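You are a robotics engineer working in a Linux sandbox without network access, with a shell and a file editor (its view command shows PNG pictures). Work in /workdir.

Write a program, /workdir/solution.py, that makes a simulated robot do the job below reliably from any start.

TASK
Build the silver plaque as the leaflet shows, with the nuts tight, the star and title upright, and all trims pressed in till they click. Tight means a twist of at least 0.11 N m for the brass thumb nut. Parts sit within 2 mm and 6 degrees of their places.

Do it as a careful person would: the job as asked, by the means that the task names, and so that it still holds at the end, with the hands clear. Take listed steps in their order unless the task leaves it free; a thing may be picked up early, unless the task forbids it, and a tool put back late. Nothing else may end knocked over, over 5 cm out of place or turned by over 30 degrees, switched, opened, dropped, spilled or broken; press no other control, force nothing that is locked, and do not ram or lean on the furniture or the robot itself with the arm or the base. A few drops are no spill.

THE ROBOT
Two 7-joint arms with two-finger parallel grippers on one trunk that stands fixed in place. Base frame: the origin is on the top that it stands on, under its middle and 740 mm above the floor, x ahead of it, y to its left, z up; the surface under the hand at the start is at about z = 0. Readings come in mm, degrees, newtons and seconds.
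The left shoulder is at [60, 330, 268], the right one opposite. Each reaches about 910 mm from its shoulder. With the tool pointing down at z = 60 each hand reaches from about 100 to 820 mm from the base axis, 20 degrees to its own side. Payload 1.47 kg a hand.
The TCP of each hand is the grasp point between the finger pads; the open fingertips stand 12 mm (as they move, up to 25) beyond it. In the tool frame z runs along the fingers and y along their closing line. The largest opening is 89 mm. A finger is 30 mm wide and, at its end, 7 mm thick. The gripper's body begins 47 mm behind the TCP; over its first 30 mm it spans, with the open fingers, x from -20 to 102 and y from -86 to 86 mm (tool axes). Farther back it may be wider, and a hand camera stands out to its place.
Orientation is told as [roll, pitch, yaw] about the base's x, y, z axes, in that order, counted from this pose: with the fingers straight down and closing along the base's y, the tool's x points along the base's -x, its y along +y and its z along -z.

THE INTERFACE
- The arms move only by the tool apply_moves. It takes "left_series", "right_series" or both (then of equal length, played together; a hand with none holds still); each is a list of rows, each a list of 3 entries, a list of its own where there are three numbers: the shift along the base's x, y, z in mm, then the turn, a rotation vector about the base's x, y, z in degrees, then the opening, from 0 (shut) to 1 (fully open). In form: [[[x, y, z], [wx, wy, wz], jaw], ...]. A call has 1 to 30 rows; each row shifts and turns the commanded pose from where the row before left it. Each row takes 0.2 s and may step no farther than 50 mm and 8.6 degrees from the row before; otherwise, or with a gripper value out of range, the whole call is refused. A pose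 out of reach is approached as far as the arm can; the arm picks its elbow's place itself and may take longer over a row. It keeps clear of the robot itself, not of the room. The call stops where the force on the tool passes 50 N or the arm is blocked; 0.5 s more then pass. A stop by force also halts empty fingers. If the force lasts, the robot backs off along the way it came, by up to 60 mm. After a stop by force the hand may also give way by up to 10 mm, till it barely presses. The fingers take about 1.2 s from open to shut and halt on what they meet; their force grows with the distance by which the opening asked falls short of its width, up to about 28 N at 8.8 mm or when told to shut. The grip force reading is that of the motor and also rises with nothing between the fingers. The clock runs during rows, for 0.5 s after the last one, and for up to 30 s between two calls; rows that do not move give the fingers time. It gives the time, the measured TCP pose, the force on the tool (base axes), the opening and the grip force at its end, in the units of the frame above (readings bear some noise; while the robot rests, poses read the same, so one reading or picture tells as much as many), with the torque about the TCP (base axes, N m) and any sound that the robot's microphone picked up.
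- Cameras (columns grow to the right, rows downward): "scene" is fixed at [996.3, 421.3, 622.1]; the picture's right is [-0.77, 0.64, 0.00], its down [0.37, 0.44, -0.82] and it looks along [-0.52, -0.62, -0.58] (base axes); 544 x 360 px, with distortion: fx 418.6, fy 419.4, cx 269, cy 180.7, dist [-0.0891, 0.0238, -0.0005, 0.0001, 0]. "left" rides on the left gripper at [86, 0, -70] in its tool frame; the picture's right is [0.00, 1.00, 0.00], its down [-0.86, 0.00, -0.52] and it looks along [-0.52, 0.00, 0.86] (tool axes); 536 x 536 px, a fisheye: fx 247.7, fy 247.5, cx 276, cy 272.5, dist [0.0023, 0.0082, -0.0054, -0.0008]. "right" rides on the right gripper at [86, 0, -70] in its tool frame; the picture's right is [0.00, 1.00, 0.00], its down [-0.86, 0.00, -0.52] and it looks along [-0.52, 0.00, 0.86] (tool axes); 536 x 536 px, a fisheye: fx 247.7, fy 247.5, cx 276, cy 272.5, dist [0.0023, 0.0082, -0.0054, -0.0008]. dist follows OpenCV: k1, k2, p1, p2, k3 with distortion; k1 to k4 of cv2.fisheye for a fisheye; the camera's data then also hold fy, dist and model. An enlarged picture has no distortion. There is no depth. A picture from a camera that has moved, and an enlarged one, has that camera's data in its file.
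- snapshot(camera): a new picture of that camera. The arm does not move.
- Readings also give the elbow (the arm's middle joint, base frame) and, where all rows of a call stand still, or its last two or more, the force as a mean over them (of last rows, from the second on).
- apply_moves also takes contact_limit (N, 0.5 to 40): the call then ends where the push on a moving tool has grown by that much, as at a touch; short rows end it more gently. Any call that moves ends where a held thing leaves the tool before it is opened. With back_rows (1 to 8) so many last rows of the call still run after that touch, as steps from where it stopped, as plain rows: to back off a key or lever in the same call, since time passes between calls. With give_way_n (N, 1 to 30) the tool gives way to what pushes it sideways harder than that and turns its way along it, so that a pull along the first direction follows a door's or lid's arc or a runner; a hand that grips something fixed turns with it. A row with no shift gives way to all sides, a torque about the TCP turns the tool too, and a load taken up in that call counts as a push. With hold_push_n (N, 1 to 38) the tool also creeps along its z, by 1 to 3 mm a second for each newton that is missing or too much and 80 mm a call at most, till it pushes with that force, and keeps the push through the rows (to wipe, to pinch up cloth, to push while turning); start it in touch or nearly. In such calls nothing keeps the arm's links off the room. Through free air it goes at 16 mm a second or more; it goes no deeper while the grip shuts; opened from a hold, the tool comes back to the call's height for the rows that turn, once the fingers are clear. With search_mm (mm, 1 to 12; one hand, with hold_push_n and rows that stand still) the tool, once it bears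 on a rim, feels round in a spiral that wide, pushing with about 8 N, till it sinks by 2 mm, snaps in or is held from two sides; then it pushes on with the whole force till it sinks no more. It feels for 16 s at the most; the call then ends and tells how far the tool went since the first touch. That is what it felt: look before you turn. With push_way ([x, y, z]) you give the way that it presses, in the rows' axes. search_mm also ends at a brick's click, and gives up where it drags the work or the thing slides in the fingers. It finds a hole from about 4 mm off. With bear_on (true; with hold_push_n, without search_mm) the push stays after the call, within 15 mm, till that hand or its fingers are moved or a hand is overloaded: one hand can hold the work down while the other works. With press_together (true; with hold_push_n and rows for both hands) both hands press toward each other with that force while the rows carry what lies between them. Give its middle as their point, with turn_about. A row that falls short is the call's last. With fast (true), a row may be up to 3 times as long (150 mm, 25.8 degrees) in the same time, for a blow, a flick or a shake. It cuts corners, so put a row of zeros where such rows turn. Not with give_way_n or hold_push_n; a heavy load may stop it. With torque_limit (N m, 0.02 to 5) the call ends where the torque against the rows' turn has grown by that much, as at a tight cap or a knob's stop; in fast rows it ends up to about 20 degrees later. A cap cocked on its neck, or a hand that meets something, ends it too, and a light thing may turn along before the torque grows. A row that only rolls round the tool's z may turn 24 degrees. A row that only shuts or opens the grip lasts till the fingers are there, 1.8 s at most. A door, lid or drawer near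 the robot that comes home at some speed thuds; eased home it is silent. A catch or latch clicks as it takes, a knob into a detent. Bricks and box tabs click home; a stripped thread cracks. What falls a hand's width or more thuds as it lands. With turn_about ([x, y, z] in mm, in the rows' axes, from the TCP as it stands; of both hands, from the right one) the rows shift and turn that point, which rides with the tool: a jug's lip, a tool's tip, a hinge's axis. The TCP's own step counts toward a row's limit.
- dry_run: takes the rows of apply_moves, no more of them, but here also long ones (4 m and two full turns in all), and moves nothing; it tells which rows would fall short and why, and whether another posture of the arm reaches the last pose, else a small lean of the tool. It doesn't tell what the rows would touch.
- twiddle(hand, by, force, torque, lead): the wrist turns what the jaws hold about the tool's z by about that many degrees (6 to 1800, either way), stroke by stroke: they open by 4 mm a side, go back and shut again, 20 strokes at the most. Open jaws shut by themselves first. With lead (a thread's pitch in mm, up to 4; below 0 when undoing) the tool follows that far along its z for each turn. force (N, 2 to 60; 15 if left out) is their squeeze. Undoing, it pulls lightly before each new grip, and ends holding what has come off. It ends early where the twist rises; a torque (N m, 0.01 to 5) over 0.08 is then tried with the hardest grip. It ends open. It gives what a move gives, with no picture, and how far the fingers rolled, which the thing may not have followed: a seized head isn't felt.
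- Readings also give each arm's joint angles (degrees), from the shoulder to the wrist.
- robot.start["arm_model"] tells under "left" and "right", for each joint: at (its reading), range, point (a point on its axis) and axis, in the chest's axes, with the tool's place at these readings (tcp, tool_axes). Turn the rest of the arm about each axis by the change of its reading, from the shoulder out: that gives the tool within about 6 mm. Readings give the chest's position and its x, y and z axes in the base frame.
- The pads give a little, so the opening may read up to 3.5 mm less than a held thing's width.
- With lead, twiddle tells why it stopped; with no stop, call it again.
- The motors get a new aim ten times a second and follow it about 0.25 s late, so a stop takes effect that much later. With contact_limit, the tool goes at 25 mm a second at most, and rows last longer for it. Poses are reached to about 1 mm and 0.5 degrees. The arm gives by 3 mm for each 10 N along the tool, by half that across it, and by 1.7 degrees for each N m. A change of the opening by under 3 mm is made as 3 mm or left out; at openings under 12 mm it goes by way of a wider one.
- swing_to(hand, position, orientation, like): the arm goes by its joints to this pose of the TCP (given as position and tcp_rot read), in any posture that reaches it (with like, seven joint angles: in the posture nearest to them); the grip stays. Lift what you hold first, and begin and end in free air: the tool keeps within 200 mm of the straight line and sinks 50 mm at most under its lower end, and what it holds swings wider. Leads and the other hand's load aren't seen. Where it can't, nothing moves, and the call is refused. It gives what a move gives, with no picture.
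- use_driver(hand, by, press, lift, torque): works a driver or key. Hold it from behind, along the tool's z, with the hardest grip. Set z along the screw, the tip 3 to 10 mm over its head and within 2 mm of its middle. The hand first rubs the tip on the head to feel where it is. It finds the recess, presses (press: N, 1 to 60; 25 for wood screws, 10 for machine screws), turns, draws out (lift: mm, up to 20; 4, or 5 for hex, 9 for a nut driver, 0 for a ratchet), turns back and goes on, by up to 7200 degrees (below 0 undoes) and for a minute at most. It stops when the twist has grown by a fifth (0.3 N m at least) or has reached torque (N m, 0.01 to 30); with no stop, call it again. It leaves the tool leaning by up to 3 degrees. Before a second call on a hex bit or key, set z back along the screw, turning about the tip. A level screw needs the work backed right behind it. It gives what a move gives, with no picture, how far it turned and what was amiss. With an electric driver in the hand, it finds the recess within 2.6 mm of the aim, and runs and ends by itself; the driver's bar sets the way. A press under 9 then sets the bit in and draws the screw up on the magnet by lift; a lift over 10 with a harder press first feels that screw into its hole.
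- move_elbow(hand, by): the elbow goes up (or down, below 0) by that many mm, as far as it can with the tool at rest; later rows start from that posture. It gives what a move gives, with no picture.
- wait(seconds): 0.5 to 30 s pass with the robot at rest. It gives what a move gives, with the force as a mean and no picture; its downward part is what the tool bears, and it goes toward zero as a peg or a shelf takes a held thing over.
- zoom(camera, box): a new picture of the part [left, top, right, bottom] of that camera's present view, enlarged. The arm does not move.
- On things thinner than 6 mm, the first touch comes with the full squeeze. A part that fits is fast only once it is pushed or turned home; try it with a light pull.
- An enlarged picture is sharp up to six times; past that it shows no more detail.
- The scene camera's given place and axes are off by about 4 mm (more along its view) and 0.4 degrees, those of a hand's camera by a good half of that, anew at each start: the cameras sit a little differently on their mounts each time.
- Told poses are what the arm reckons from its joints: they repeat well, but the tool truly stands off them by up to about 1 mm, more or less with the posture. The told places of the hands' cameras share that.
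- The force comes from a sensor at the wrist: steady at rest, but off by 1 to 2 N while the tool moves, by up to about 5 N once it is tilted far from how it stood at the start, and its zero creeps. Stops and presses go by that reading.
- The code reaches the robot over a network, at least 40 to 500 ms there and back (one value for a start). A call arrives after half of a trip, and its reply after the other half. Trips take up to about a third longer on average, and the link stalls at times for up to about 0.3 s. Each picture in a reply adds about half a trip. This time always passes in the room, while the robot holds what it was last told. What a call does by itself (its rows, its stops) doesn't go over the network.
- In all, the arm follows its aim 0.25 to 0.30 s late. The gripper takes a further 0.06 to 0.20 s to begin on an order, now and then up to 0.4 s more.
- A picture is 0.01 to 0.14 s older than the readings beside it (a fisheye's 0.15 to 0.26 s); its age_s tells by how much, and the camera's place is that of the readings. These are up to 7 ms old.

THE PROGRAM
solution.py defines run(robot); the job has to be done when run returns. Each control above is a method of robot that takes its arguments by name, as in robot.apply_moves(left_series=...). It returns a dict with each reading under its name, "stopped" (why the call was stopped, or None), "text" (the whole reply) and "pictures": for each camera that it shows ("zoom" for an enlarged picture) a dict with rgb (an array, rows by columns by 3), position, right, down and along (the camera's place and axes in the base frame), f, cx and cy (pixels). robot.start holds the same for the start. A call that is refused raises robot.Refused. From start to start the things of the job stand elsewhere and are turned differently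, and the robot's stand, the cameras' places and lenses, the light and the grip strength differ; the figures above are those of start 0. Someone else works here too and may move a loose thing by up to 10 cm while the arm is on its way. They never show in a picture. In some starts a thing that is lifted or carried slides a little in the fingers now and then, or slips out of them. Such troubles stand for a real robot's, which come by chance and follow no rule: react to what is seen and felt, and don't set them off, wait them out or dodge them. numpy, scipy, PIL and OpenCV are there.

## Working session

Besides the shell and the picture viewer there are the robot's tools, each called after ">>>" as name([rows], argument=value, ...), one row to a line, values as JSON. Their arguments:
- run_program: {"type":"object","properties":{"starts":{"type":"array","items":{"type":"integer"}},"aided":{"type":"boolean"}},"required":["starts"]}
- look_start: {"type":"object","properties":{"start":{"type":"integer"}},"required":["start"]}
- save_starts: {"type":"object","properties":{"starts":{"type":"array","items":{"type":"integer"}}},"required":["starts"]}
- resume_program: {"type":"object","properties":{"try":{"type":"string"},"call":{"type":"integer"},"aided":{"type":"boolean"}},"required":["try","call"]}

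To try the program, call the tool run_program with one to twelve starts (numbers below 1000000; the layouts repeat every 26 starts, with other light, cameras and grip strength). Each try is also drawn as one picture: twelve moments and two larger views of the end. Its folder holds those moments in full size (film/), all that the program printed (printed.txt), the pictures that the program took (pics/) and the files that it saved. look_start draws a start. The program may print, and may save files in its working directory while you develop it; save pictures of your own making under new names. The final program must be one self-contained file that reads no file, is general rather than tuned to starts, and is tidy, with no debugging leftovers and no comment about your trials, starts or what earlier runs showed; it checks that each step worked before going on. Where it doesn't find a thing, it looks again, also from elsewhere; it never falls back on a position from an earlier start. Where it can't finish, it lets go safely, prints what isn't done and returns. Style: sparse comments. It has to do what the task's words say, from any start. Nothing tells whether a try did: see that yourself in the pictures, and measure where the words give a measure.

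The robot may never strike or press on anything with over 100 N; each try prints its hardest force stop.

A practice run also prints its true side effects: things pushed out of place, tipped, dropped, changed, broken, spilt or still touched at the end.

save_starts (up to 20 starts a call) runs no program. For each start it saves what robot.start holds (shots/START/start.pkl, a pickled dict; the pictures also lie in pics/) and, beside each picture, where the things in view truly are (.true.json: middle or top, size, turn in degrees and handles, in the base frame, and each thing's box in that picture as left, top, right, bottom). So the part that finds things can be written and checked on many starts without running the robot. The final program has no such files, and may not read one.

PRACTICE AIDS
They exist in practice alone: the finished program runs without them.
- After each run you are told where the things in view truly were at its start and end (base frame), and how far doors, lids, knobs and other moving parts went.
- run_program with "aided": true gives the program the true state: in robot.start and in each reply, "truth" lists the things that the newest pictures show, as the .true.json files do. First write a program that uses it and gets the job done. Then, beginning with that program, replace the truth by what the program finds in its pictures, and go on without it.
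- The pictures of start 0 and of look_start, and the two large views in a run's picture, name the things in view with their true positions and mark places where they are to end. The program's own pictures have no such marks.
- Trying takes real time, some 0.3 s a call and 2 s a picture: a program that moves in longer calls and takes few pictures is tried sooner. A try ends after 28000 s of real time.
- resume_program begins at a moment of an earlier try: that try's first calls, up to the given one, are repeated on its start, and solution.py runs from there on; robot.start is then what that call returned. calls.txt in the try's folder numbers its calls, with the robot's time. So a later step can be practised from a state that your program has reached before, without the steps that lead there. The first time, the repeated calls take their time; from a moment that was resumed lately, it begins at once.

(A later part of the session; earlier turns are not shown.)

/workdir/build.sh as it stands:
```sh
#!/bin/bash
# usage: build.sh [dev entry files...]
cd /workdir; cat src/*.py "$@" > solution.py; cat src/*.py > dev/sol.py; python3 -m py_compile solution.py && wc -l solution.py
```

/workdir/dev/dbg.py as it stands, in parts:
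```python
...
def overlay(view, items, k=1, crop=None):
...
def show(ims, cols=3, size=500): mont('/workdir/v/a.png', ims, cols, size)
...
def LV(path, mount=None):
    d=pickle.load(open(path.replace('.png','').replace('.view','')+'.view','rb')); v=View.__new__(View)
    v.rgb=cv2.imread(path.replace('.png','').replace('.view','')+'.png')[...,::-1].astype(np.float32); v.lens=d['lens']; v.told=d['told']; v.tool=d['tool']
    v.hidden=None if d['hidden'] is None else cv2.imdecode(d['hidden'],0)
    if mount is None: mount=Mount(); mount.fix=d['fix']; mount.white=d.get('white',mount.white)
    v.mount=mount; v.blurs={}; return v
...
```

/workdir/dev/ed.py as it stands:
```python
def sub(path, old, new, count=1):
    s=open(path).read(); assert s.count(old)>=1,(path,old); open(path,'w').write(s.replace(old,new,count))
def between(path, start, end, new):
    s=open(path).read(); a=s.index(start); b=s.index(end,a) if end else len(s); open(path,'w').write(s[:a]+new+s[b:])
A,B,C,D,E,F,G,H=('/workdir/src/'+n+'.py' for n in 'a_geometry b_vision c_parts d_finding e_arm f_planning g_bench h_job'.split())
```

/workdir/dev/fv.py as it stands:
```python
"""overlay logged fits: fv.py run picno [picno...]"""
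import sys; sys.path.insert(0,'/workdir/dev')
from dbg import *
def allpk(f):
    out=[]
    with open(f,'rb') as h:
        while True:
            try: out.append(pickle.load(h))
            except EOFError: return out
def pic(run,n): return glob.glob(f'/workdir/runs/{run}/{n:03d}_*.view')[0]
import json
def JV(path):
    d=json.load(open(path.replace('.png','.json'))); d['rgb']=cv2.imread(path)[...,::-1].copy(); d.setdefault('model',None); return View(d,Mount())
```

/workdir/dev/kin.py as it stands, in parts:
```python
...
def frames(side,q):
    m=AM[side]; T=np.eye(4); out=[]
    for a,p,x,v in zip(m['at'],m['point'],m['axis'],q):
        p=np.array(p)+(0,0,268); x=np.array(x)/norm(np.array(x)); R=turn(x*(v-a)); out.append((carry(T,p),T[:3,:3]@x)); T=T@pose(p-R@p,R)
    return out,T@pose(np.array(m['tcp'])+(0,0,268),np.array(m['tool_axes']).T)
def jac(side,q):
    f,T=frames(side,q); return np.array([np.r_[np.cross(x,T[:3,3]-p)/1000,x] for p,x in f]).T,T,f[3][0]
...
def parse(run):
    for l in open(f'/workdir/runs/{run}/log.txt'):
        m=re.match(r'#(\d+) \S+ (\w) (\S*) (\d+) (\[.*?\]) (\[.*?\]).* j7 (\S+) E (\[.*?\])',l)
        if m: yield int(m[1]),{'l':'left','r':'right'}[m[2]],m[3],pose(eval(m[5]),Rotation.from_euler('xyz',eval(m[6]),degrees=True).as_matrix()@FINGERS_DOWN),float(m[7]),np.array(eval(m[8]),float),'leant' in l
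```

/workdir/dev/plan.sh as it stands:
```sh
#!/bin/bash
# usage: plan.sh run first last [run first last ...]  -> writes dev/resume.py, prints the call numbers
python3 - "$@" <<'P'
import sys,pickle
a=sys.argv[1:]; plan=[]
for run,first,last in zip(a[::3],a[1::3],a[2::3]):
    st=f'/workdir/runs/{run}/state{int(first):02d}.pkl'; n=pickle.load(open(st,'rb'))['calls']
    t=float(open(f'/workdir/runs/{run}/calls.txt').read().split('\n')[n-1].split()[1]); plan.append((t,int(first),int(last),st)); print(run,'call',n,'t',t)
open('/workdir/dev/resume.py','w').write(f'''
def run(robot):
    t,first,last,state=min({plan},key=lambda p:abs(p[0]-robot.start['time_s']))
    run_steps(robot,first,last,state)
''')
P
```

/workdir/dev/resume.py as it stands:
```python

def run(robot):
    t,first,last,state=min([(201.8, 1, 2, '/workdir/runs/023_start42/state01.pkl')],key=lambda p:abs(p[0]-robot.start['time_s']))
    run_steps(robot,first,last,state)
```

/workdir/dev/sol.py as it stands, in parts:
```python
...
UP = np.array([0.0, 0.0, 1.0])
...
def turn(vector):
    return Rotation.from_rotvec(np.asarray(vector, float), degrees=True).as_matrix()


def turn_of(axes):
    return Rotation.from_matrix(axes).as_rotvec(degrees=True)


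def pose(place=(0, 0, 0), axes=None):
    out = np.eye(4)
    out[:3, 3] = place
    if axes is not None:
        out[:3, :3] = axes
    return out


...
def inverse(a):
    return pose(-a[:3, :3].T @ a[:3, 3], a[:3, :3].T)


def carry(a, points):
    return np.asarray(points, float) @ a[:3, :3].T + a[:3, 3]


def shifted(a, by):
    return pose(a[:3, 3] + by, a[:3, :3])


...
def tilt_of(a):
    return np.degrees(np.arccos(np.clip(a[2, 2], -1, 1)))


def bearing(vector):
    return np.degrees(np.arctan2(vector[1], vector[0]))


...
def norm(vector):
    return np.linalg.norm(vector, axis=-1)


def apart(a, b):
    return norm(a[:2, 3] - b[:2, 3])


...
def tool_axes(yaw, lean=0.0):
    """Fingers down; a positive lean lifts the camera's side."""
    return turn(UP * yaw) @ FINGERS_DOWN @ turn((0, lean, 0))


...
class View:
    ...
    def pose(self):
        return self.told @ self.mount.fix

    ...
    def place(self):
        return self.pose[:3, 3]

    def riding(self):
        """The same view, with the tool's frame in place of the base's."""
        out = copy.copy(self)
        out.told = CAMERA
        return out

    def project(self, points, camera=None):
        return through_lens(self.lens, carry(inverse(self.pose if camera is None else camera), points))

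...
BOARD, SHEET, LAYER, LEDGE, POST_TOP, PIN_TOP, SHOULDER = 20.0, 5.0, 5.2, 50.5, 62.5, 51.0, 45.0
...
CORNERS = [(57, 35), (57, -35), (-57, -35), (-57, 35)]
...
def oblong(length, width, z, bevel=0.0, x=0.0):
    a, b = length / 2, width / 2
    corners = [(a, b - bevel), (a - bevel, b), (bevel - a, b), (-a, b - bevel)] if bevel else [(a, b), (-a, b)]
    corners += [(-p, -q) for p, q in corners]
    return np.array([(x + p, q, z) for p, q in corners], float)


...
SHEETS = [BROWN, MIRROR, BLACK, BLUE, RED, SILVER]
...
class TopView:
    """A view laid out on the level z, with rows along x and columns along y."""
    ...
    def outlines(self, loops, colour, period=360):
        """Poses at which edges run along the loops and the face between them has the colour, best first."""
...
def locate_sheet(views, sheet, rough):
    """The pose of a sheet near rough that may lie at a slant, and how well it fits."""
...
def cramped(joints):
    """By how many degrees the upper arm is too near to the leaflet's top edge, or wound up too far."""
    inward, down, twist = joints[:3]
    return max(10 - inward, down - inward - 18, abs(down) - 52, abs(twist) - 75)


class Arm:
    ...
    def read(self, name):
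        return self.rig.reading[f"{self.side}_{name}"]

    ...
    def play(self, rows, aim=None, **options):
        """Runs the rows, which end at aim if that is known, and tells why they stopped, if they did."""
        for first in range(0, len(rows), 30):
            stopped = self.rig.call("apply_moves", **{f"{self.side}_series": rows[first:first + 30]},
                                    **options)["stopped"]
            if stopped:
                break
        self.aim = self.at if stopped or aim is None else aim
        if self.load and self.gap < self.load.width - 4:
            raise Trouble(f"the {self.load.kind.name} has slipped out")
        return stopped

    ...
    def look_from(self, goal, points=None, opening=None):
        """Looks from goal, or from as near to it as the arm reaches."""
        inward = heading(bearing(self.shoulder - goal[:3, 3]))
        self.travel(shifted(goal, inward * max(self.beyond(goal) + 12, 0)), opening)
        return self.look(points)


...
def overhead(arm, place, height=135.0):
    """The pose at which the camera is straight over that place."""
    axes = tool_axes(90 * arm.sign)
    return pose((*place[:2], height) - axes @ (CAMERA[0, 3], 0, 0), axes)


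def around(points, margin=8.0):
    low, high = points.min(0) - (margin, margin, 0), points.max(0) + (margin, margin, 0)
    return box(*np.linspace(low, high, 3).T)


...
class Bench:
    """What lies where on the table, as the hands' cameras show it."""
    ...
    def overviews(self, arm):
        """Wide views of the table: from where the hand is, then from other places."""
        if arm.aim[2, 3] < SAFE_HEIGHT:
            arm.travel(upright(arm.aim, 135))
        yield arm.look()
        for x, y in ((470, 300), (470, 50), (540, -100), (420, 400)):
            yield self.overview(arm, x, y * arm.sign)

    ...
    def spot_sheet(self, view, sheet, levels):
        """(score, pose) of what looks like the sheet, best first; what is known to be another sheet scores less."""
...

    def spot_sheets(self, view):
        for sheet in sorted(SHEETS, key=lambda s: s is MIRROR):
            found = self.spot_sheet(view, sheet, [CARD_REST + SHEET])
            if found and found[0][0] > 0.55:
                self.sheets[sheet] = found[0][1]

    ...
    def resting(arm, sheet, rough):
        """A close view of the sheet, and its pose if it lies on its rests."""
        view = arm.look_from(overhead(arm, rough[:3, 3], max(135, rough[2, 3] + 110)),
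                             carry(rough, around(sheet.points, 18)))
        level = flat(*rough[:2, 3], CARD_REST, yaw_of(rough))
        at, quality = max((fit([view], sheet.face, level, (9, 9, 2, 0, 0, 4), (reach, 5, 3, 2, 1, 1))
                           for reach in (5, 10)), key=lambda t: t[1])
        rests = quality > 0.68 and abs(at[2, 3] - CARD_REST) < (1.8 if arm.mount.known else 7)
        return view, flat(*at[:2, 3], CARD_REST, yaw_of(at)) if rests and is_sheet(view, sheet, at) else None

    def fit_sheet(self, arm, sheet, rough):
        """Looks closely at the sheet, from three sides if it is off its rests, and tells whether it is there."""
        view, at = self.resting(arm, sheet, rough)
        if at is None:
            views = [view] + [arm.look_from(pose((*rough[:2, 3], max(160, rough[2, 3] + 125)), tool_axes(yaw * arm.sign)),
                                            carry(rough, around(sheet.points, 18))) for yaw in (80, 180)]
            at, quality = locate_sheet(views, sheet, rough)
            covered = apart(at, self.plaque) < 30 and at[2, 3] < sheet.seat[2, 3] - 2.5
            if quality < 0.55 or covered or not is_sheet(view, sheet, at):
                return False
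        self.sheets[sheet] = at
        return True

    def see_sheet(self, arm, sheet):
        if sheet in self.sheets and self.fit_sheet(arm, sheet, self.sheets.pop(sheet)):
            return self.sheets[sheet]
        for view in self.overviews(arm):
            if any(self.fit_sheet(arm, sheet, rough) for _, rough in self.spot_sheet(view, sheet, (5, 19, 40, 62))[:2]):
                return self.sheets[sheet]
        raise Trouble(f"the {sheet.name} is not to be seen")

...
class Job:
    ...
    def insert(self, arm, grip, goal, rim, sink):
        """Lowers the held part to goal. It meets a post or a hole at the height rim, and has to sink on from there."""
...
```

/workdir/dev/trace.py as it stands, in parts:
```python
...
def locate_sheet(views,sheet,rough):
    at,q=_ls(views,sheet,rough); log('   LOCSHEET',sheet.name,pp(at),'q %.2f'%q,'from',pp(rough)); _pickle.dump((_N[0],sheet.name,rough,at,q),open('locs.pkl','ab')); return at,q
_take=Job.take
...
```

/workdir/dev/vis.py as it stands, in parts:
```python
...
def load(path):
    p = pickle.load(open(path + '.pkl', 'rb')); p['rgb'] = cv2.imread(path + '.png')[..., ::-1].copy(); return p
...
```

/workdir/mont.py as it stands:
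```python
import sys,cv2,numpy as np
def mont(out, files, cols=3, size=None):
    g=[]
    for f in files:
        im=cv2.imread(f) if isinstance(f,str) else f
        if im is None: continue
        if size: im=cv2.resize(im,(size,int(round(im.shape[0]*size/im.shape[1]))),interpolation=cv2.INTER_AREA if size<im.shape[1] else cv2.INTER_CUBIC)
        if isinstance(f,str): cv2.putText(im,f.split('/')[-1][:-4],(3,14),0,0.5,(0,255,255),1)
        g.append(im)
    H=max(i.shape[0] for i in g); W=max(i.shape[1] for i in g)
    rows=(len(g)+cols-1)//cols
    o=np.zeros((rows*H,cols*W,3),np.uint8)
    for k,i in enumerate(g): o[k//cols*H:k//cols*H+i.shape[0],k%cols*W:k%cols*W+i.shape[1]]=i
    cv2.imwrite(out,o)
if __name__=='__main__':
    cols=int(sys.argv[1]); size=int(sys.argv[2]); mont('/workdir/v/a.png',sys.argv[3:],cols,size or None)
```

View /workdir/v/a.png

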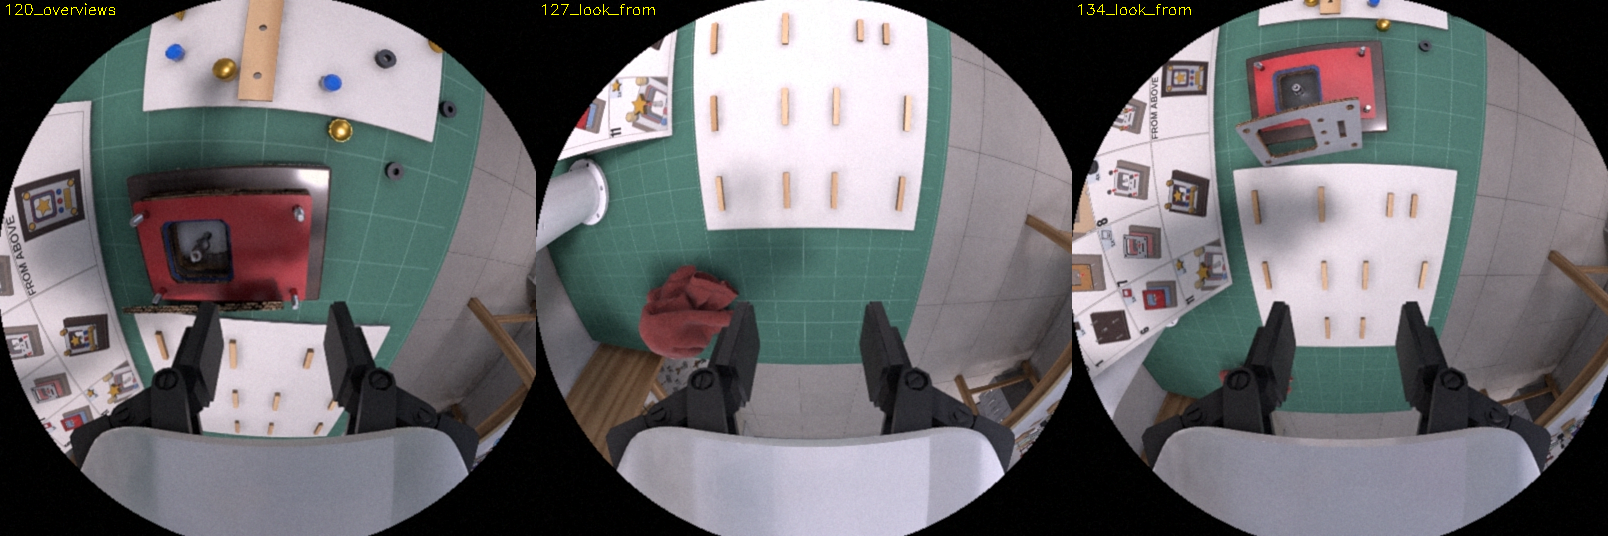

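```bash
cd /workdir && cat > /tmp/t2.py <<'E'
import sys; sys.path.insert(0,'/workdir/dev')
from fv import *
import re,time,os
# true/false candidate scores in overview pictures after a slip
class R: left=right=None
for run in sorted(glob.glob('/workdir/runs/02[0-3]_*')):
    L=open(run+'/log.txt').read().split('\n'); step=None; plaque=None
    for i,l in enumerate(L):
        m=re.match(r'==== step (\d+) (.*) after',l)
        if m: step=int(m[1]); name=m[2]
        m=re.match(r'\s+pic (\d+)_overviews',l)
        if m and 3<=step<=8:
            d=pickle.load(open(f'{run}/state{step:02d}.pkl','rb')); b=Bench(R); N={s.name:s for s in SHEETS}; sheet=N[name]
            b.plaque,b.tray=d['plaque'],d['tray']; b.laid=[N[n] for n in d['laid']]; b.sheets={N[n]:a for n,a in d['sheets'].items() if n!=name}
            v=LV(glob.glob(f'{run}/{m[1]}_*.view')[0]); c=b.spot_sheet(v,sheet,(5,19,40,62))[:3]
            nxt=next((x for x in L[i:] if 'TAKE' in x or 'TROUBLE' in x),''); ls=[x for x in L[i:L.index(nxt,i)] if 'LOCSHEET' in x or 'fit resting' in x] if nxt else []
            print(run[-11:],name,[(round(s,2),a[:2,3].round().astype(int).tolist()) for s,a in c],'|',re.sub(r'.*?\[','[',ls[-1],1)[:50] if ls else '', 'TAKE' in nxt)
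E
OMP_NUM_THREADS=1 python3 /tmp/t2.py 2>&1 | cut -c1-200
```

```text
/tmp/t2.py:17: DeprecationWarning: 'count' is passed as positional argument
  print(run[-11:],name,[(round(s,2),a[:2,3].round().astype(int).tolist()) for s,a in c],'|',re.sub(r'.*?\[','[',ls[-1],1)[:50] if ls else '', 'TAKE' in nxt)
/022_start0 black card [(0.54, [478, -157]), (0.5, [452, -127]), (0.47, [446, -167])] | [ 438.75 -148.33   44.16] tilt 8 yaw 178.4 q 0.73  True
/022_start0 blue card [(0.39, [418, -193])] | [ 418.03 -199.98   26.69] tilt 26 yaw 175.9 q 0.90 True
/022_start0 red card [(0.71, [404, -245]), (0.53, [378, -245]), (0.34, [416, -173])] | [ 400.18 -235.41   24.96] tilt 15 yaw 179.7 q 0.84 True
/022_start0 silver card [(0.43, [404, -271]), (0.42, [560, -283]), (0.39, [528, -261])] | [ 409.3  -205.12   31.45] tilt 34 yaw 172.7 q 0.75 True
022_start17 black card [(0.56, [448, -73]), (0.5, [484, -51]), (0.42, [456, -41])] | [482.8  -41.85  49.07] tilt 31 yaw 4.4 q 0.78 from True
022_start17 blue card [(1.11, [446, -193]), (0.47, [444, -229]), (0.4, [424, -213])] | [ 446.99 -193.57   15.75] tilt 3 yaw -94.1 q 0.94  True
022_start17 red card [] | [497.79 -86.47  29.3 ] tilt 34 yaw 9.0 q 0.90 from True
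022_start17 silver card [(0.32, [460, -19])] | [ 380.31 -430.19    0.82] tilt 1 yaw -0.0 q 0.39 f False
022_start17 silver card [(0.54, [394, -274]), (0.54, [378, -430]), (0.52, [384, -248])] | [ 379.6  -430.8    -2.12] tilt 2 yaw -0.0 q 0.34 f False
022_start17 silver card [(0.54, [394, -275]), (0.53, [378, -429]), (0.53, [384, -247])] | [ 380.31 -430.17    0.87] tilt 1 yaw -0.1 q 0.36 f False
022_start17 silver card [(0.54, [394, -274]), (0.53, [378, -430]), (0.52, [384, -248])] | [ 379.5  -430.75   -1.74] tilt 2 yaw -0.1 q 0.33 f False
022_start17 silver card [(0.54, [394, -276]), (0.53, [380, -430]), (0.52, [384, -248])] | [ 682.93 -185.31   36.61] tilt 6 yaw -88.1 q 0.18  False
022_start17 silver card [(0.55, [540, 121]), (0.48, [408, -177]), (0.45, [380, -195])] | [ 682.55 -184.5    37.68] tilt 6 yaw -88.8 q 0.19  False
023_start39 brown card [(1.04, [392, -203]), (0.4, [370, -223]), (0.39, [370, -183])] | [ 391.47 -203.98   13.94] tilt 0 yaw 180.0 d [-0.5 True
023_start39 mirror tile [(1.03, [542, -88]), (0.8, [520, -330]), (0.79, [566, -96])] | [548.88 -90.63  13.82] tilt 0 yaw -0.3 d [ 6.88 -3 True
023_start39 blue card [] | [390.99 -90.68  14.08] tilt 0 yaw 179.9 d [ 0.99 - True
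023_start39 red card [(0.63, [414, 56]), (0.49, [448, 20]), (0.49, [368, 38])] | [415.21  58.35  62.86] tilt 0 yaw 178.0 q 0.84 fro True
023_start39 red card [(0.79, [416, 58]), (0.6, [464, 56]), (0.53, [380, 58])] |  True
023_start40 red card [(0.71, [420, 0]), (0.5, [386, -4]), (0.43, [464, -12])] | [421.19  -1.64  35.72] tilt 0 yaw -175.9 q 0.86 fr True
023_start40 silver card [(0.61, [530, 172]), (0.38, [428, 168]), (0.38, [504, 172])] | [536.48 171.32   6.09] tilt 0 yaw -0.0 d [ 0.48  4 False
023_start40 silver card [(0.48, [536, 175]), (0.46, [560, 193]), (0.44, [524, 199])] |  False
023_start40 silver card [(0.48, [536, 175]), (0.47, [560, 191]), (0.44, [524, 199])] |  False
023_start40 silver card [(0.48, [536, 175]), (0.47, [560, 193]), (0.44, [524, 199])] |  False
023_start40 silver card [(0.48, [536, 171]), (0.47, [560, 193]), (0.44, [524, 199])] |  False
023_start40 silver card [(0.48, [536, 175]), (0.47, [560, 191]), (0.43, [524, 199])] |  False
023_start42 mirror tile [(1.03, [542, -88]), (0.79, [566, -96]), (0.75, [520, -330])] | [548.91 -91.32  13.58] tilt 0 yaw -0.1 d [ 6.91 -2 True
023_start42 blue card [(0.4, [384, -104])] | [390.73 -91.5   11.83] tilt 3 yaw 179.6 q 0.60 fro True
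023_start42 silver card [(0.55, [400, -94]), (0.52, [398, -128]), (0.5, [566, -100])] | [ 397.07 -122.6    13.3 ] tilt 9 yaw -178.6 q 0.88 True
023_start44 mirror tile [(0.96, [542, -88]), (0.76, [566, -96]), (0.74, [552, -288])] | [549.41 -91.57  13.64] tilt 0 yaw -0.7 d [ 7.41 -3 True
023_start44 blue card [] | [390.39 -90.92  13.69] tilt 0 yaw 179.6 d [ 2.39   True
023_start45 mirror tile [(0.92, [542, -89]), (0.77, [566, -99]), (0.77, [552, -289])] | [548.12 -92.55  13.45] tilt 0 yaw -0.3 d [ 6.12 -3 True
023_start45 blue card [(0.4, [380, -106])] | [390.59 -91.27  14.22] tilt 0 yaw 180.0 d [ 4.59   True
023_start45 red card [(1.08, [412, -28]), (0.54, [372, -34]), (0.39, [394, -50])] | [413.67 -27.03  18.11] tilt 5 yaw 179.6 q 0.90 fro True
023_start47 mirror tile [(0.9, [568, -88]), (0.76, [546, -330]), (0.75, [580, -288])] | [575.13 -90.79  13.68] tilt 0 yaw -0.3 d [ 7.13 -3 True
023_start47 blue card [(0.38, [408, -104])] | [417.68 -89.68  14.11] tilt 0 yaw 179.7 d [ 3.68   True
```

```bash
cd /workdir && cat > /tmp/e3.py <<'E'
import sys; sys.path.insert(0,'/workdir/dev')
from ed import *
between(B,'''    def riding(self):''','''    def project(''','''    def within(self, frame):
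        """The same view, with that frame in place of the base's."""
        out = copy.copy(self)
        out.told = inverse(frame) @ self.told
        return out

    def riding(self):
        return self.within(self.tool)

''')
sub(G,'''((470, 300), (470, 50), (540, -100), (420, 400))''','''((470, 300), (470, 50), (600, -50), (420, 400), (360, -200))''')
sub(G,'''    def spot_sheets(self, view):''','''    def spot_leaning(self, view, sheet):
        """(score, pose) of what looks like the sheet on the slopes that rest against the plaque."""
        rim = np.vstack([oblong(170, 126, BOARD), oblong(134, 90, self.front), np.c_[CORNERS, [POST_TOP] * 4]])
        found = []
        for way, tilt in itertools.product(range(0, 360, 30), (45, 65)):
            axes = turn(UP * way) @ turn((0, tilt, 0))
            props = rim[rim[:, 2] < np.ptp(sheet.points[:, 1]) * np.sin(np.radians(tilt))]
            slope = self.plaque @ pose(axes[:, 2] * (props @ axes[:, 2]).max(), axes)
            seen = view.within(slope)
            if seen.place[2] > 0.5 * norm(seen.place):
                top = TopView(seen, (-95, -140), (115, 140), sheet.height, 2.0)
                found += [(score, slope @ shifted(at, -UP * sheet.height))
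                          for score, at in top.outlines(sheet.loops, sheet.colour, sheet.period)]
        return sorted(((score, at) for score, at in found if 10 < at[2, 3] < 75), key=lambda f: -f[0])

    def spot_sheets(self, view):''')
sub(G,'''        view = arm.look_from(overhead(arm, rough[:3, 3], max(135, rough[2, 3] + 110)),''','''        view = arm.look_from(overhead(arm, carry(rough, UP * 70), max(135, rough[2, 3] + 110)),''')
sub(G,'''            views = [view] + [arm.look_from(pose((*rough[:2, 3], max(160, rough[2, 3] + 125)), tool_axes(yaw * arm.sign)),
                                            carry(rough, around(sheet.points, 18))) for yaw in (80, 180)]''','''            over = (*carry(rough, UP * 100)[:2], max(160, rough[2, 3] + 125))
            views = [view] + [arm.look_from(pose(over, tool_axes(yaw * arm.sign)), carry(rough, around(sheet.points, 18)))
                              for yaw in (80, 180)]''')
sub(G,'''            if any(self.fit_sheet(arm, sheet, rough) for _, rough in self.spot_sheet(view, sheet, (5, 19, 40, 62))[:2]):
                return self.sheets[sheet]
''','''            found = self.spot_sheet(view, sheet, (5, 19, 40, 62))[:2] + self.spot_leaning(view, sheet)[:1]
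            if any(self.fit_sheet(arm, sheet, rough) for _, rough in sorted(found, key=lambda f: -f[0])[:2]):
                return self.sheets[sheet]
''')
E
python3 /tmp/e3.py; ./build.sh; cat > /tmp/t3.py <<'E'
import sys; sys.path.insert(0,'/workdir/dev')
from fv import *
import time
class R: left=right=None
def bench(run,step,name):
    d=pickle.load(open(f'/workdir/runs/{run}/state{step:02d}.pkl','rb')); b=Bench(R); N={s.name:s for s in SHEETS}
    b.plaque,b.tray=d['plaque'],d['tray']; b.laid=[N[n] for n in d['laid']]; b.sheets={N[n]:a for n,a in d['sheets'].items() if n!=name}; return b,N[name]
if __name__=='__main__':
    b,sheet=bench('023_start40',8,'silver card'); ims=[]
    for n in (120,127,134,141):
        v=LV(pic('023_start40',n)); t=time.time(); c=b.spot_leaning(v,sheet)[:3]
        print(n,v.place.round(),round(time.time()-t,1),[(round(s,2),a[:3,3].round().tolist(),round(tilt_of(a)),round(bearing(a[:3,2]))) for s,a in c],[round(s,2) for s,a in b.spot_sheet(v,sheet,(5,19,40,62))[:2]])
        if c and n>130:
            at,q=locate_sheet([v],sheet,c[0][1]); print(at[:3,3],tilt_of(at),bearing(at[:3,2]),q); ims.append(overlay(v,[(sheet.face,c[0][1]),(sheet.face,at)],3,1.5))
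    show(ims)
E
OMP_NUM_THREADS=1 python3 /tmp/t3.py
```

```text
1944 solution.py
120 [467. 100. 208.] 1.8 [(0.4, [495.0, 149.0, 48.0], 45, 5), (0.37, [513.0, 151.0, 29.0], 45, 5), (0.33, [282.0, -10.0, 53.0], 45, 125)] [0.61, 0.38]
127 [ 471. -300.  340.] 2.3 [] [0.56, 0.52]
134 [470. -52. 339.] 1.8 [(0.7, [424.0, -47.0, 38.0], 45, -85), (0.53, [284.0, 22.0, 66.0], 45, -115), (0.44, [270.0, -7.0, 33.0], 45, -115)] [0.53, 0.49]
[422.19 -43.32  35.57] 51.80666895622836 -81.07501681070224 0.7296409754237548
141 [541.  98. 339.] 2.7 [(0.46, [505.0, 150.0, 26.0], 65, 5), (0.45, [468.0, 147.0, 75.0], 45, 5), (0.41, [294.0, 42.0, 57.0], 45, 95)] [0.51, 0.49]
[497.13 158.75 -17.95] 74.82820218212855 23.68647548659467 0.23272710705434438
```

```bash
cd /workdir && python3 - <<'E'
import sys; sys.path.insert(0,'/workdir/dev')
from ed import *
sub(G,"top = TopView(seen, (-95, -140), (115, 140), sheet.height, 2.0)","top = TopView(seen, (-95, -140), (115, 140), sheet.height, 2.0)")
sub(G,"        return sorted(((score, at) for score, at in found if 10 < at[2, 3] < 75), key=lambda f: -f[0])",
"        return sorted(((score, at) for score, at in found if 10 < at[2, 3] < 75 and apart(at, self.plaque) < 125),\n                      key=lambda f: -f[0])")
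E
dev/plan.sh 023_start40 8 9; ./build.sh dev/trace.py dev/resume.py
```

```text
023_start40 call 410 t 669.1
2030 solution.py
```

>>> resume_program(try="023_start40", call=423)

```text
start 40: the program ran to its end; ended at 760 s after 43 calls; force stops 0; side effects: none; picture: runs/029_start40/film.png
truly, at the start (base frame, mm): plaque back middle [433.0, 14.0, 31.0], turned 95.0 degrees; brown window card middle [391.0, -255.0, 17.0], turned 90.0 degrees; black window card middle [549.0, -369.0, 17.0], turned 90.0 degrees; blue window card middle [391.0, -141.0, 17.0], turned 90.0 degrees; red window card middle [549.0, -255.0, 17.0], turned 90.0 degrees; silver window card middle [391.0, -369.0, 17.0], turned 90.0 degrees; mirror tile middle [549.0, -141.0, 16.0], turned 90.0 degrees; black collar middle [572.0, 90.0, 4.0], turned 96.0 degrees; black collar middle [547.0, 185.0, 10.0], turned -125.0 degrees; black collar middle [554.0, 306.0, 10.0], turned 101.0 degrees; black collar middle [617.0, 162.0, 4.0], turned -105.0 degrees; brass thumb nut middle [426.0, 154.0, 14.0], turned -148.0 degrees; brass thumb nut middle [517.0, 114.0, 8.0], turned 139.0 degrees; brass thumb nut middle [597.0, 223.0, 14.0], turned -131.0 degrees; brass thumb nut middle [340.0, 318.0, 9.0], turned -95.0 degrees; blue gem stud middle [458.0, 108.0, 7.0], turned -139.0 degrees
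truly, at the end (base frame, mm): plaque back middle [434.0, 14.0, 31.0], turned 95.0 degrees; brown window card middle [434.0, 14.0, 23.0], turned 95.0 degrees; black window card middle [434.0, 15.0, 28.0], turned 95.0 degrees; blue window card middle [434.0, 14.0, 33.0], turned 95.0 degrees; red window card middle [434.0, 14.0, 38.0], turned 95.0 degrees; silver window card middle [434.0, 14.0, 43.0], turned 95.0 degrees; mirror tile middle [416.0, 12.0, 22.0], turned 95.0 degrees; black collar middle [572.0, 90.0, 4.0], turned 96.0 degrees; black collar middle [547.0, 185.0, 10.0], turned -125.0 degrees; black collar middle [550.0, 302.0, 10.0], turned 95.0 degrees; black collar middle [617.0, 162.0, 4.0], turned -105.0 degrees; brass thumb nut middle [426.0, 154.0, 14.0], turned -148.0 degrees; brass thumb nut middle [517.0, 114.0, 8.0], turned 139.0 degrees; brass thumb nut middle [597.0, 223.0, 14.0], turned -131.0 degrees; brass thumb nut middle [386.0, 323.0, 14.0], turned 5.0 degrees; blue gem stud middle [505.0, 150.0, 14.0], turned -113.0 degrees
left: [] calls 453 real 876
```

```bash
cd /workdir; grep -v "pic \|fit fit_pl" runs/029_start40/log.txt | sed 's/ Tz [^ ]*//' | cut -c1-200 | head -48; grep -B3 -A25 "DROP" runs/022_start17/log.txt | tail -32 | grep -v "fit " | cut -c1-170 | head -12
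```

```text
==== step 8 silver card after call 413 real 742
#414 694s r go<travel<look_from 11 [387.6, -455.8, 134.3] [-0.2, -0.1, -89.8] F [-0.4, 0.2, -0.3] gap 53.1 0.0 q [33, -24, -54, 148, -26, 50, -91] 
   fit resting<fit_sheet<see_sheet [ 386.53 -370.25   16.13] tilt 0 yaw -180.0 d [-1.47 -0.65  2.13  0.    0.    0.02] q 0.23
   fit resting<fit_sheet<see_sheet [ 389.48 -373.55   23.95] tilt 0 yaw -180.0 d [ 1.48 -3.95  9.95  0.    0.    0.02] q 0.39
#416 696s r go<travel<look_from 3 [388.3, -369.9, 159.8] [-0.2, 0.1, -80.0] F [-0.2, 0.0, -0.1] gap 53.1 0.1 q [38, -30, -44, 149, -25, 56, -87] 
#418 700s r go<travel<look_from 14 [388.2, -370.4, 160.1] [-0.3, 0.0, 180.0] F [-0.5, -0.1, -0.1] gap 53.1 0.0 q [19, -24, -26, 150, -13, 53, 3] 
   LOCSHEET silver card [ 380.92 -380.05    0.84] tilt 0 yaw -179.9 q 0.38 from [ 388.  -369.6   14. ] tilt 0 yaw -180.0
#421 712s r go<travel<look_from 12 [426.6, -194.4, 142.1] [-0.2, -0.2, -90.1] F [-0.1, -0.1, -0.2] gap 53.1 0.0 q [45, -9, -25, 141, -5, 48, -66] 
   fit resting<fit_sheet<see_sheet [423.91 -48.08  16.73] tilt 0 yaw -175.0 d [ 2.31 -2.9   2.73  0.    0.    0.06] q 0.20
   fit resting<fit_sheet<see_sheet [424.24 -46.56  10.44] tilt 0 yaw -175.7 d [ 2.65 -1.38 -3.56  0.    0.   -0.67] q 0.19
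#423 713s r go<travel<look_from 3 [428.9, -134.9, 160.2] [0.0, -0.1, -79.9] F [-0.4, -0.3, -0.3] gap 53.1 0.2 q [49, -5, -21, 134, -2, 51, -70] 
#425 716s r go<travel<look_from 14 [429.1, -135.4, 159.9] [0.0, -0.1, -180.0] F [-0.1, 0.1, -0.2] gap 53.1 0.1 q [42, -5, -14, 134, -2, 51, 29] 
   LOCSHEET silver card [421.84 -43.68  34.03] tilt 51 yaw -170.7 q 0.70 from [421.6  -45.18  32.23] tilt 65 yaw -175.0
   fit is_sheet<fit_sheet<see_sheet [422.12 -43.57  34.03] tilt 51 yaw -170.7 d [0.28 0.11 0.   0.   0.   0.  ] q 0.91
#427 721s r go<travel<look_from 12 [435.0, -72.3, 135.3] [0.0, -0.1, -89.9] F [-0.3, 0.2, -0.4] gap 53.1 0.0 q [44, 4, -9, 128, 1, 48, -56] 
   TAKE silver card [463.8  -54.7   48.46] yaw -81 held [ -0.   -39.75  22.58] open 62.5 score 11.8
#429 724s r go<travel<take 13 [468.3, -81.7, 70.6] [0.5, 51.3, -80.4] F [-2.5, 2.3, 0.3] gap 62.4 0.0 q [17, 21, -4, 128, 71, 57, -142] 
#430 726s r go<take<drop_in 3 [465.1, -61.7, 53.9] [0.5, 51.3, -80.4] F [-2.8, 2.0, 0.4] gap 62.4 0.0 q [18, 23, -2, 127, 74, 55, -144] 
#431 727s r settle<take<drop_in 3 [464.9, -62.2, 55.0] [0.5, 51.0, -80.6] F [-2.8, 2.2, 0.2] gap 62.4 0.1 q [18, 23, -2, 128, 74, 54, -143] 
#432 728s r feel<take<drop_in 5 [463.8, -55.7, 48.2] [0.4, 51.0, -80.6] F [-2.9, 2.1, 0.2] gap 62.4 0.0 q [19, 24, -2, 127, 75, 53, -144] 
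#433 730s r grip<take<drop_in 1 [463.9, -55.7, 48.3] [0.5, 51.0, -80.6] F [-2.8, 2.0, 0.5] gap 54.8 16.4 q [19, 24, -2, 127, 75, 54, -144] 
#434 731s r feel<rise<take 4 [464.0, -55.5, 62.7] [0.5, 51.0, -80.6] F [-2.7, 2.3, 0.0] gap 54.8 16.6 q [19, 22, -2, 128, 74, 54, -142] 
#435 734s r go<drop_in<lay 4 [464.1, -54.4, 198.9] [0.5, 51.0, -80.6] F [-2.5, 2.1, -0.1] gap 54.8 16.7 q [18, 4, -3, 128, 62, 61, -122] 
#436 736s r go<travel<look_from 11 [435.0, -72.7, 135.1] [0.0, -0.1, -90.0] F [-0.3, -0.4, -0.3] gap 54.8 17.0 q [30, 4, 5, 128, -1, 48, -55] 
#438 739s r go<travel<bring 4 [474.8, 16.4, 126.5] [0.1, -0.1, -85.0] F [-0.2, 0.2, -0.5] gap 54.8 16.6 q [36, 20, 4, 109, -2, 51, -54] 
   fit check_held<bring<drop_in [  2.21 -39.79  22.43] tilt 179 yaw -123.6 d [ 1.46 -0.04 -0.83  0.18  0.6   0.16] q 0.98
   fit check_held<bring<drop_in [  2.24 -39.79  22.4 ] tilt 179 yaw -119.7 d [ 1.49 -0.04 -0.86  0.17  0.63  0.15] q 0.98
   fit sight<bring<drop_in [434.8   13.54   0.  ] tilt 0 yaw -175.0 d [-0.2  -0.32  0.    0.    0.   -0.19] q 0.83
   fit sight<bring<drop_in [434.8   13.54   0.  ] tilt 0 yaw -175.0 d [-0.2  -0.32  0.    0.    0.   -0.2 ] q 0.83
#441 741s r go<insert<bring 7 [474.6, 14.5, 87.4] [0.2, -0.5, -85.0] F [-0.2, -0.3, -0.4] gap 54.8 17.4 q [36, 23, 4, 111, -3, 46, -53] 
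#442 742s r settle<insert<bring 3 [474.6, 14.5, 87.8] [0.2, -0.5, -84.5] F [-0.7, 0.2, -0.3] gap 54.8 16.6 q [36, 23, 4, 111, -3, 46, -54] 
#443 743s r settle<insert<bring 3 [474.7, 15.3, 87.8] [0.3, -0.5, -85.0] F [0.0, -0.1, -0.2] gap 54.8 16.8 q [36, 23, 4, 111, -3, 46, -53] 
#444 744s r settle<insert<bring 3 [474.9, 15.3, 88.1] [-0.2, -0.6, -84.8] F [-0.3, 0.3, -0.2] gap 54.8 16.9 q [36, 24, 4, 110, -3, 47, -54] 
#445 746s r feel<insert<bring 8 [474.5, 15.5, 85.1] [-0.3, -0.6, -84.8] F [-1.0, -0.2, -0.3] gap 54.8 16.8 q [36, 24, 4, 110, -3, 47, -53] ['stopped in row 4 (right hand): the force on th']
#446 747s r press<insert<bring 3 [474.4, 14.9, 82.3] [-0.2, -0.6, -84.8] F [-0.4, 0.3, -0.5] gap 54.8 16.4 q [36, 24, 4, 110, -3, 46, -53] 
#447 748s r press<insert<bring 3 [474.2, 15.0, 80.0] [-0.2, -0.6, -84.8] F [-0.7, 0.4, 0.1] gap 54.8 16.9 q [36, 24, 4, 111, -3, 46, -53] 
#448 750s r feel<insert<bring 9 [474.6, 15.4, 73.8] [-0.2, -0.7, -84.8] F [-0.4, 0.3, 0.6] gap 54.8 16.5 q [36, 25, 4, 111, -3, 45, -53] ['stopped in row 6 (right hand): the force on th']
#449 751s r grip<release<drop_in 1 [474.5, 15.3, 73.6] [-0.2, -0.7, -84.8] F [-0.2, 0.1, -0.1] gap 60.5 0.1 q [36, 25, 4, 111, -3, 45, -53] 
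#450 752s r feel<rise<release 4 [474.6, 15.2, 88.3] [-0.1, -0.6, -84.8] F [-0.4, 0.3, -0.2] gap 60.5 0.1 q [36, 23, 4, 110, -3, 47, -53] 
#451 754s r go<travel<touch 6 [456.4, 15.1, 94.7] [0.4, 0.0, -84.8] F [0.0, 0.0, -0.1] gap 0.0 22.1 q [36, 20, 5, 114, -3, 45, -52] 
#452 758s r feel<touch<lay 16 [456.5, 15.6, 70.1] [0.4, 0.0, -84.8] F [-0.1, 0.3, 0.0] gap 0.0 21.7 q [36, 23, 5, 115, -3, 42, -52] ['stopped in row 16 (right hand): the force on t']
#453 760s r feel<rise<lay 4 [456.6, 15.3, 84.0] [0.4, 0.0, -84.8] F [-0.4, 0.0, -0.3] gap 0.0 21.4 q [36, 21, 5, 115, -3, 44, -52] 
==== end after call 453 real 876
#220 419s r feel<take<drop_in 4 [461.6, -103.8, 46.0] [3.3, 33.9, -79.8] F [-0.4, 0.0, -0.3] Tz 0.0 gap 66.0 0.0 j7 -134.3 E [181, -274, 534]  
#221 421s r grip<take<drop_in 1 [461.7, -104.1, 45.9] [2.7, 34.0, -80.1] F [-0.3, 0.0, -0.3] Tz 0.02 gap 58.0 21.6 j7 -133.7 E [182, -274, 534]  
--
#267 504s r go<travel<see2 27 [455.4, -74.0, 130.8] [0.0, -0.1, -87.6] F [0.1, -0.3, -0.2] Tz 0.0 gap 54.8 21.7 j7 -57.4 E [141, -289, 552]  
#268 505s r grip<see2<bring 1 [455.4, -74.2, 130.7] [0.0, -0.1, -87.6] F [0.2, -0.3, -0.3] Tz 0.0 gap 59.2 0.1 j7 -57.4 E [141, -289, 552]  
#269 507s r see2<bring<drop_in 4 [455.4, -74.2, 130.7] [0.0, -0.1, -87.6] F [0.1, -0.2, -0.3] Tz 0.0 gap 59.2 0.1 j7 -57.4 E [141, -289, 552]  
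   DROP silver card u 1.52 [455.4 -74.2 130.7]
!!!! TROUBLE dropped on purpose ['lay', 'drop_in', 'bring', 'see2']
   pic 069_overviews
#271 513s r go<travel<look_from 5 [294.4, -140.1, 167.1] [0.0, 0.0, -89.7] F [0.2, -0.2, -0.5] Tz 0.01 gap 59.2 0.1 j7 -58.5 E [-41, -362, 546]  
   pic 070_look_from
#273 514s r go<travel<look_from 3 [294.1, -54.2, 182.8] [-0.1, -0.1, -79.9] F [0.2, -0.1, -0.2] Tz 0.01 gap 59.2 0.1 j7 -56.9 E [9, -337, 561]  
```

```bash
cd /workdir && for r in runs/01[5-9]_* runs/02[0-3]_*; do [ -f $r/log.txt ] || continue; s=$(grep "TROUBLE.*slipped" $r/log.txt | sed "s/!!!! TROUBLE the //; s/ has slipped out//; s/'//g; s/, go, play//; s/, travel//" | awk -F'[][]' '{n=split($2,a,", "); printf "%s@%s; ", $1, a[n]}'); e=$(grep -c "==== step" $r/log.txt); [ $e -gt 15 -o -n "$s" ] && echo "${r#runs/} steps $e: $s"; done | cut -c1-250
```

```text
019_start28 steps 24: 
019_start29 steps 24: 
019_start32 steps 5: brown card @fit_plaque; 
019_start34 steps 24: 
019_start36 steps 7: black card @fit_plaque; 
019_start38 steps 6: mirror tile @fit_plaque; 
023_start39 steps 25: nut @set_down; brown card @look_from; red card @bring; 
023_start40 steps 11: red card @bring; silver card @bring; 
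023_start41 steps 25: 
023_start42 steps 25: silver card @look_from; collar @look_from; 
023_start43 steps 25: 
023_start44 steps 25: 
023_start45 steps 25: red card @look_from; 
023_start46 steps 25: 
023_start47 steps 25: 
023_start48 steps 25: 
023_start49 steps 25: 
023_start50 steps 23: 
```

```bash
cd /workdir && R=runs/022_start17; python3 mont.py 3 500 $R/069_*.png $R/076_*.png $R/083_*.png; cat > /tmp/t4.py <<'E'
import sys; sys.path.insert(0,'/workdir/dev')
from kin import *
np.set_printoptions(precision=0,suppress=True)
def goto(side,q,G,n=30):
    A=frames(side,q)[1]; r=turn_of(G[:3,:3]@A[:3,:3].T); out=[]
    for k in np.linspace(0,1,n+1)[1:]:
        P=pose(A[:3,3]+k*(G[:3,3]-A[:3,3]),turn(r*k)@A[:3,:3])
        for _ in range(2):
            J,T,E=jac(side,q); q=q+np.degrees(np.linalg.pinv(J)@np.r_[(P[:3,3]-T[:3,3])/1000,np.radians(turn_of(P[:3,:3]@T[:3,:3].T))])
        out.append(q)
    out=np.array(out); return q,abs(out[:,6]).max(),max(cramped(o) for o in out)
for x,z,yaw in ((450,230,90),(520,230,90),(450,300,90),(520,160,90),(430,180,90)):
  for side,s in (('right',-1),('left',1)):
    q=np.array([45,5,-15,125,0,50,-60.]); q,_,_=goto(side,q,pose((x,s*100,z),tool_axes(s*yaw))); q0=q
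    q,m,c=goto(side,q,pose((x,s*100,z),tool_axes(s*yaw,90))); q,m2,c2=goto(side,q,pose((x,s*20,z),tool_axes(s*yaw,90))); print(x,z,side,q0,q,round(max(m,m2)),round(c),round(c2))
E
python3 /tmp/t4.py
```

```text
450 230 right [ 45.  -3. -15. 120.  -1.  63. -59.] [  46.   14.  -37.  137.  103.   92. -147.] 149 -29 -29
450 230 left [ 45.  -3. -15. 120.  -1.  63. -59.] [  46.   14.  -37.  137.  103.   92. -147.] 149 -29 -29
520 230 right [ 42.   9. -17. 106.   3.  65. -65.] [  23.   22.  -16.  123.  100.   90. -143.] 144 -7 -7
520 230 left [ 42.   9. -17. 106.   3.  65. -65.] [  23.   22.  -16.  123.  100.   90. -143.] 144 -6 -7
450 300 right [ 46.  -5. -14. 111.  -1.  74. -58.] [  58.    2.  -48.  137.   99.   84. -138.] 138 -20 -20
450 300 left [ 46.  -5. -14. 111.  -1.  74. -58.] [  58.    2.  -48.  137.   99.   84. -138.] 138 -20 -20
520 160 right [ 42.  13. -16. 113.   4.  55. -67.] [  13.   31.   -5.  120.   99.   88. -152.] 152 6 6
520 160 left [ 42.  13. -16. 113.   4.  55. -67.] [  13.   31.   -5.  120.   99.   88. -152.] 152 6 6
430 180 right [ 46.  -3. -14. 129.  -1.  54. -57.] [  43.   20.  -33.  139.  105.   95. -155.] 157 -26 -26
430 180 left [ 46.  -3. -14. 129.  -1.  54. -57.] [  43.   20.  -33.  139.  105.   95. -155.] 157 -26 -26
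```

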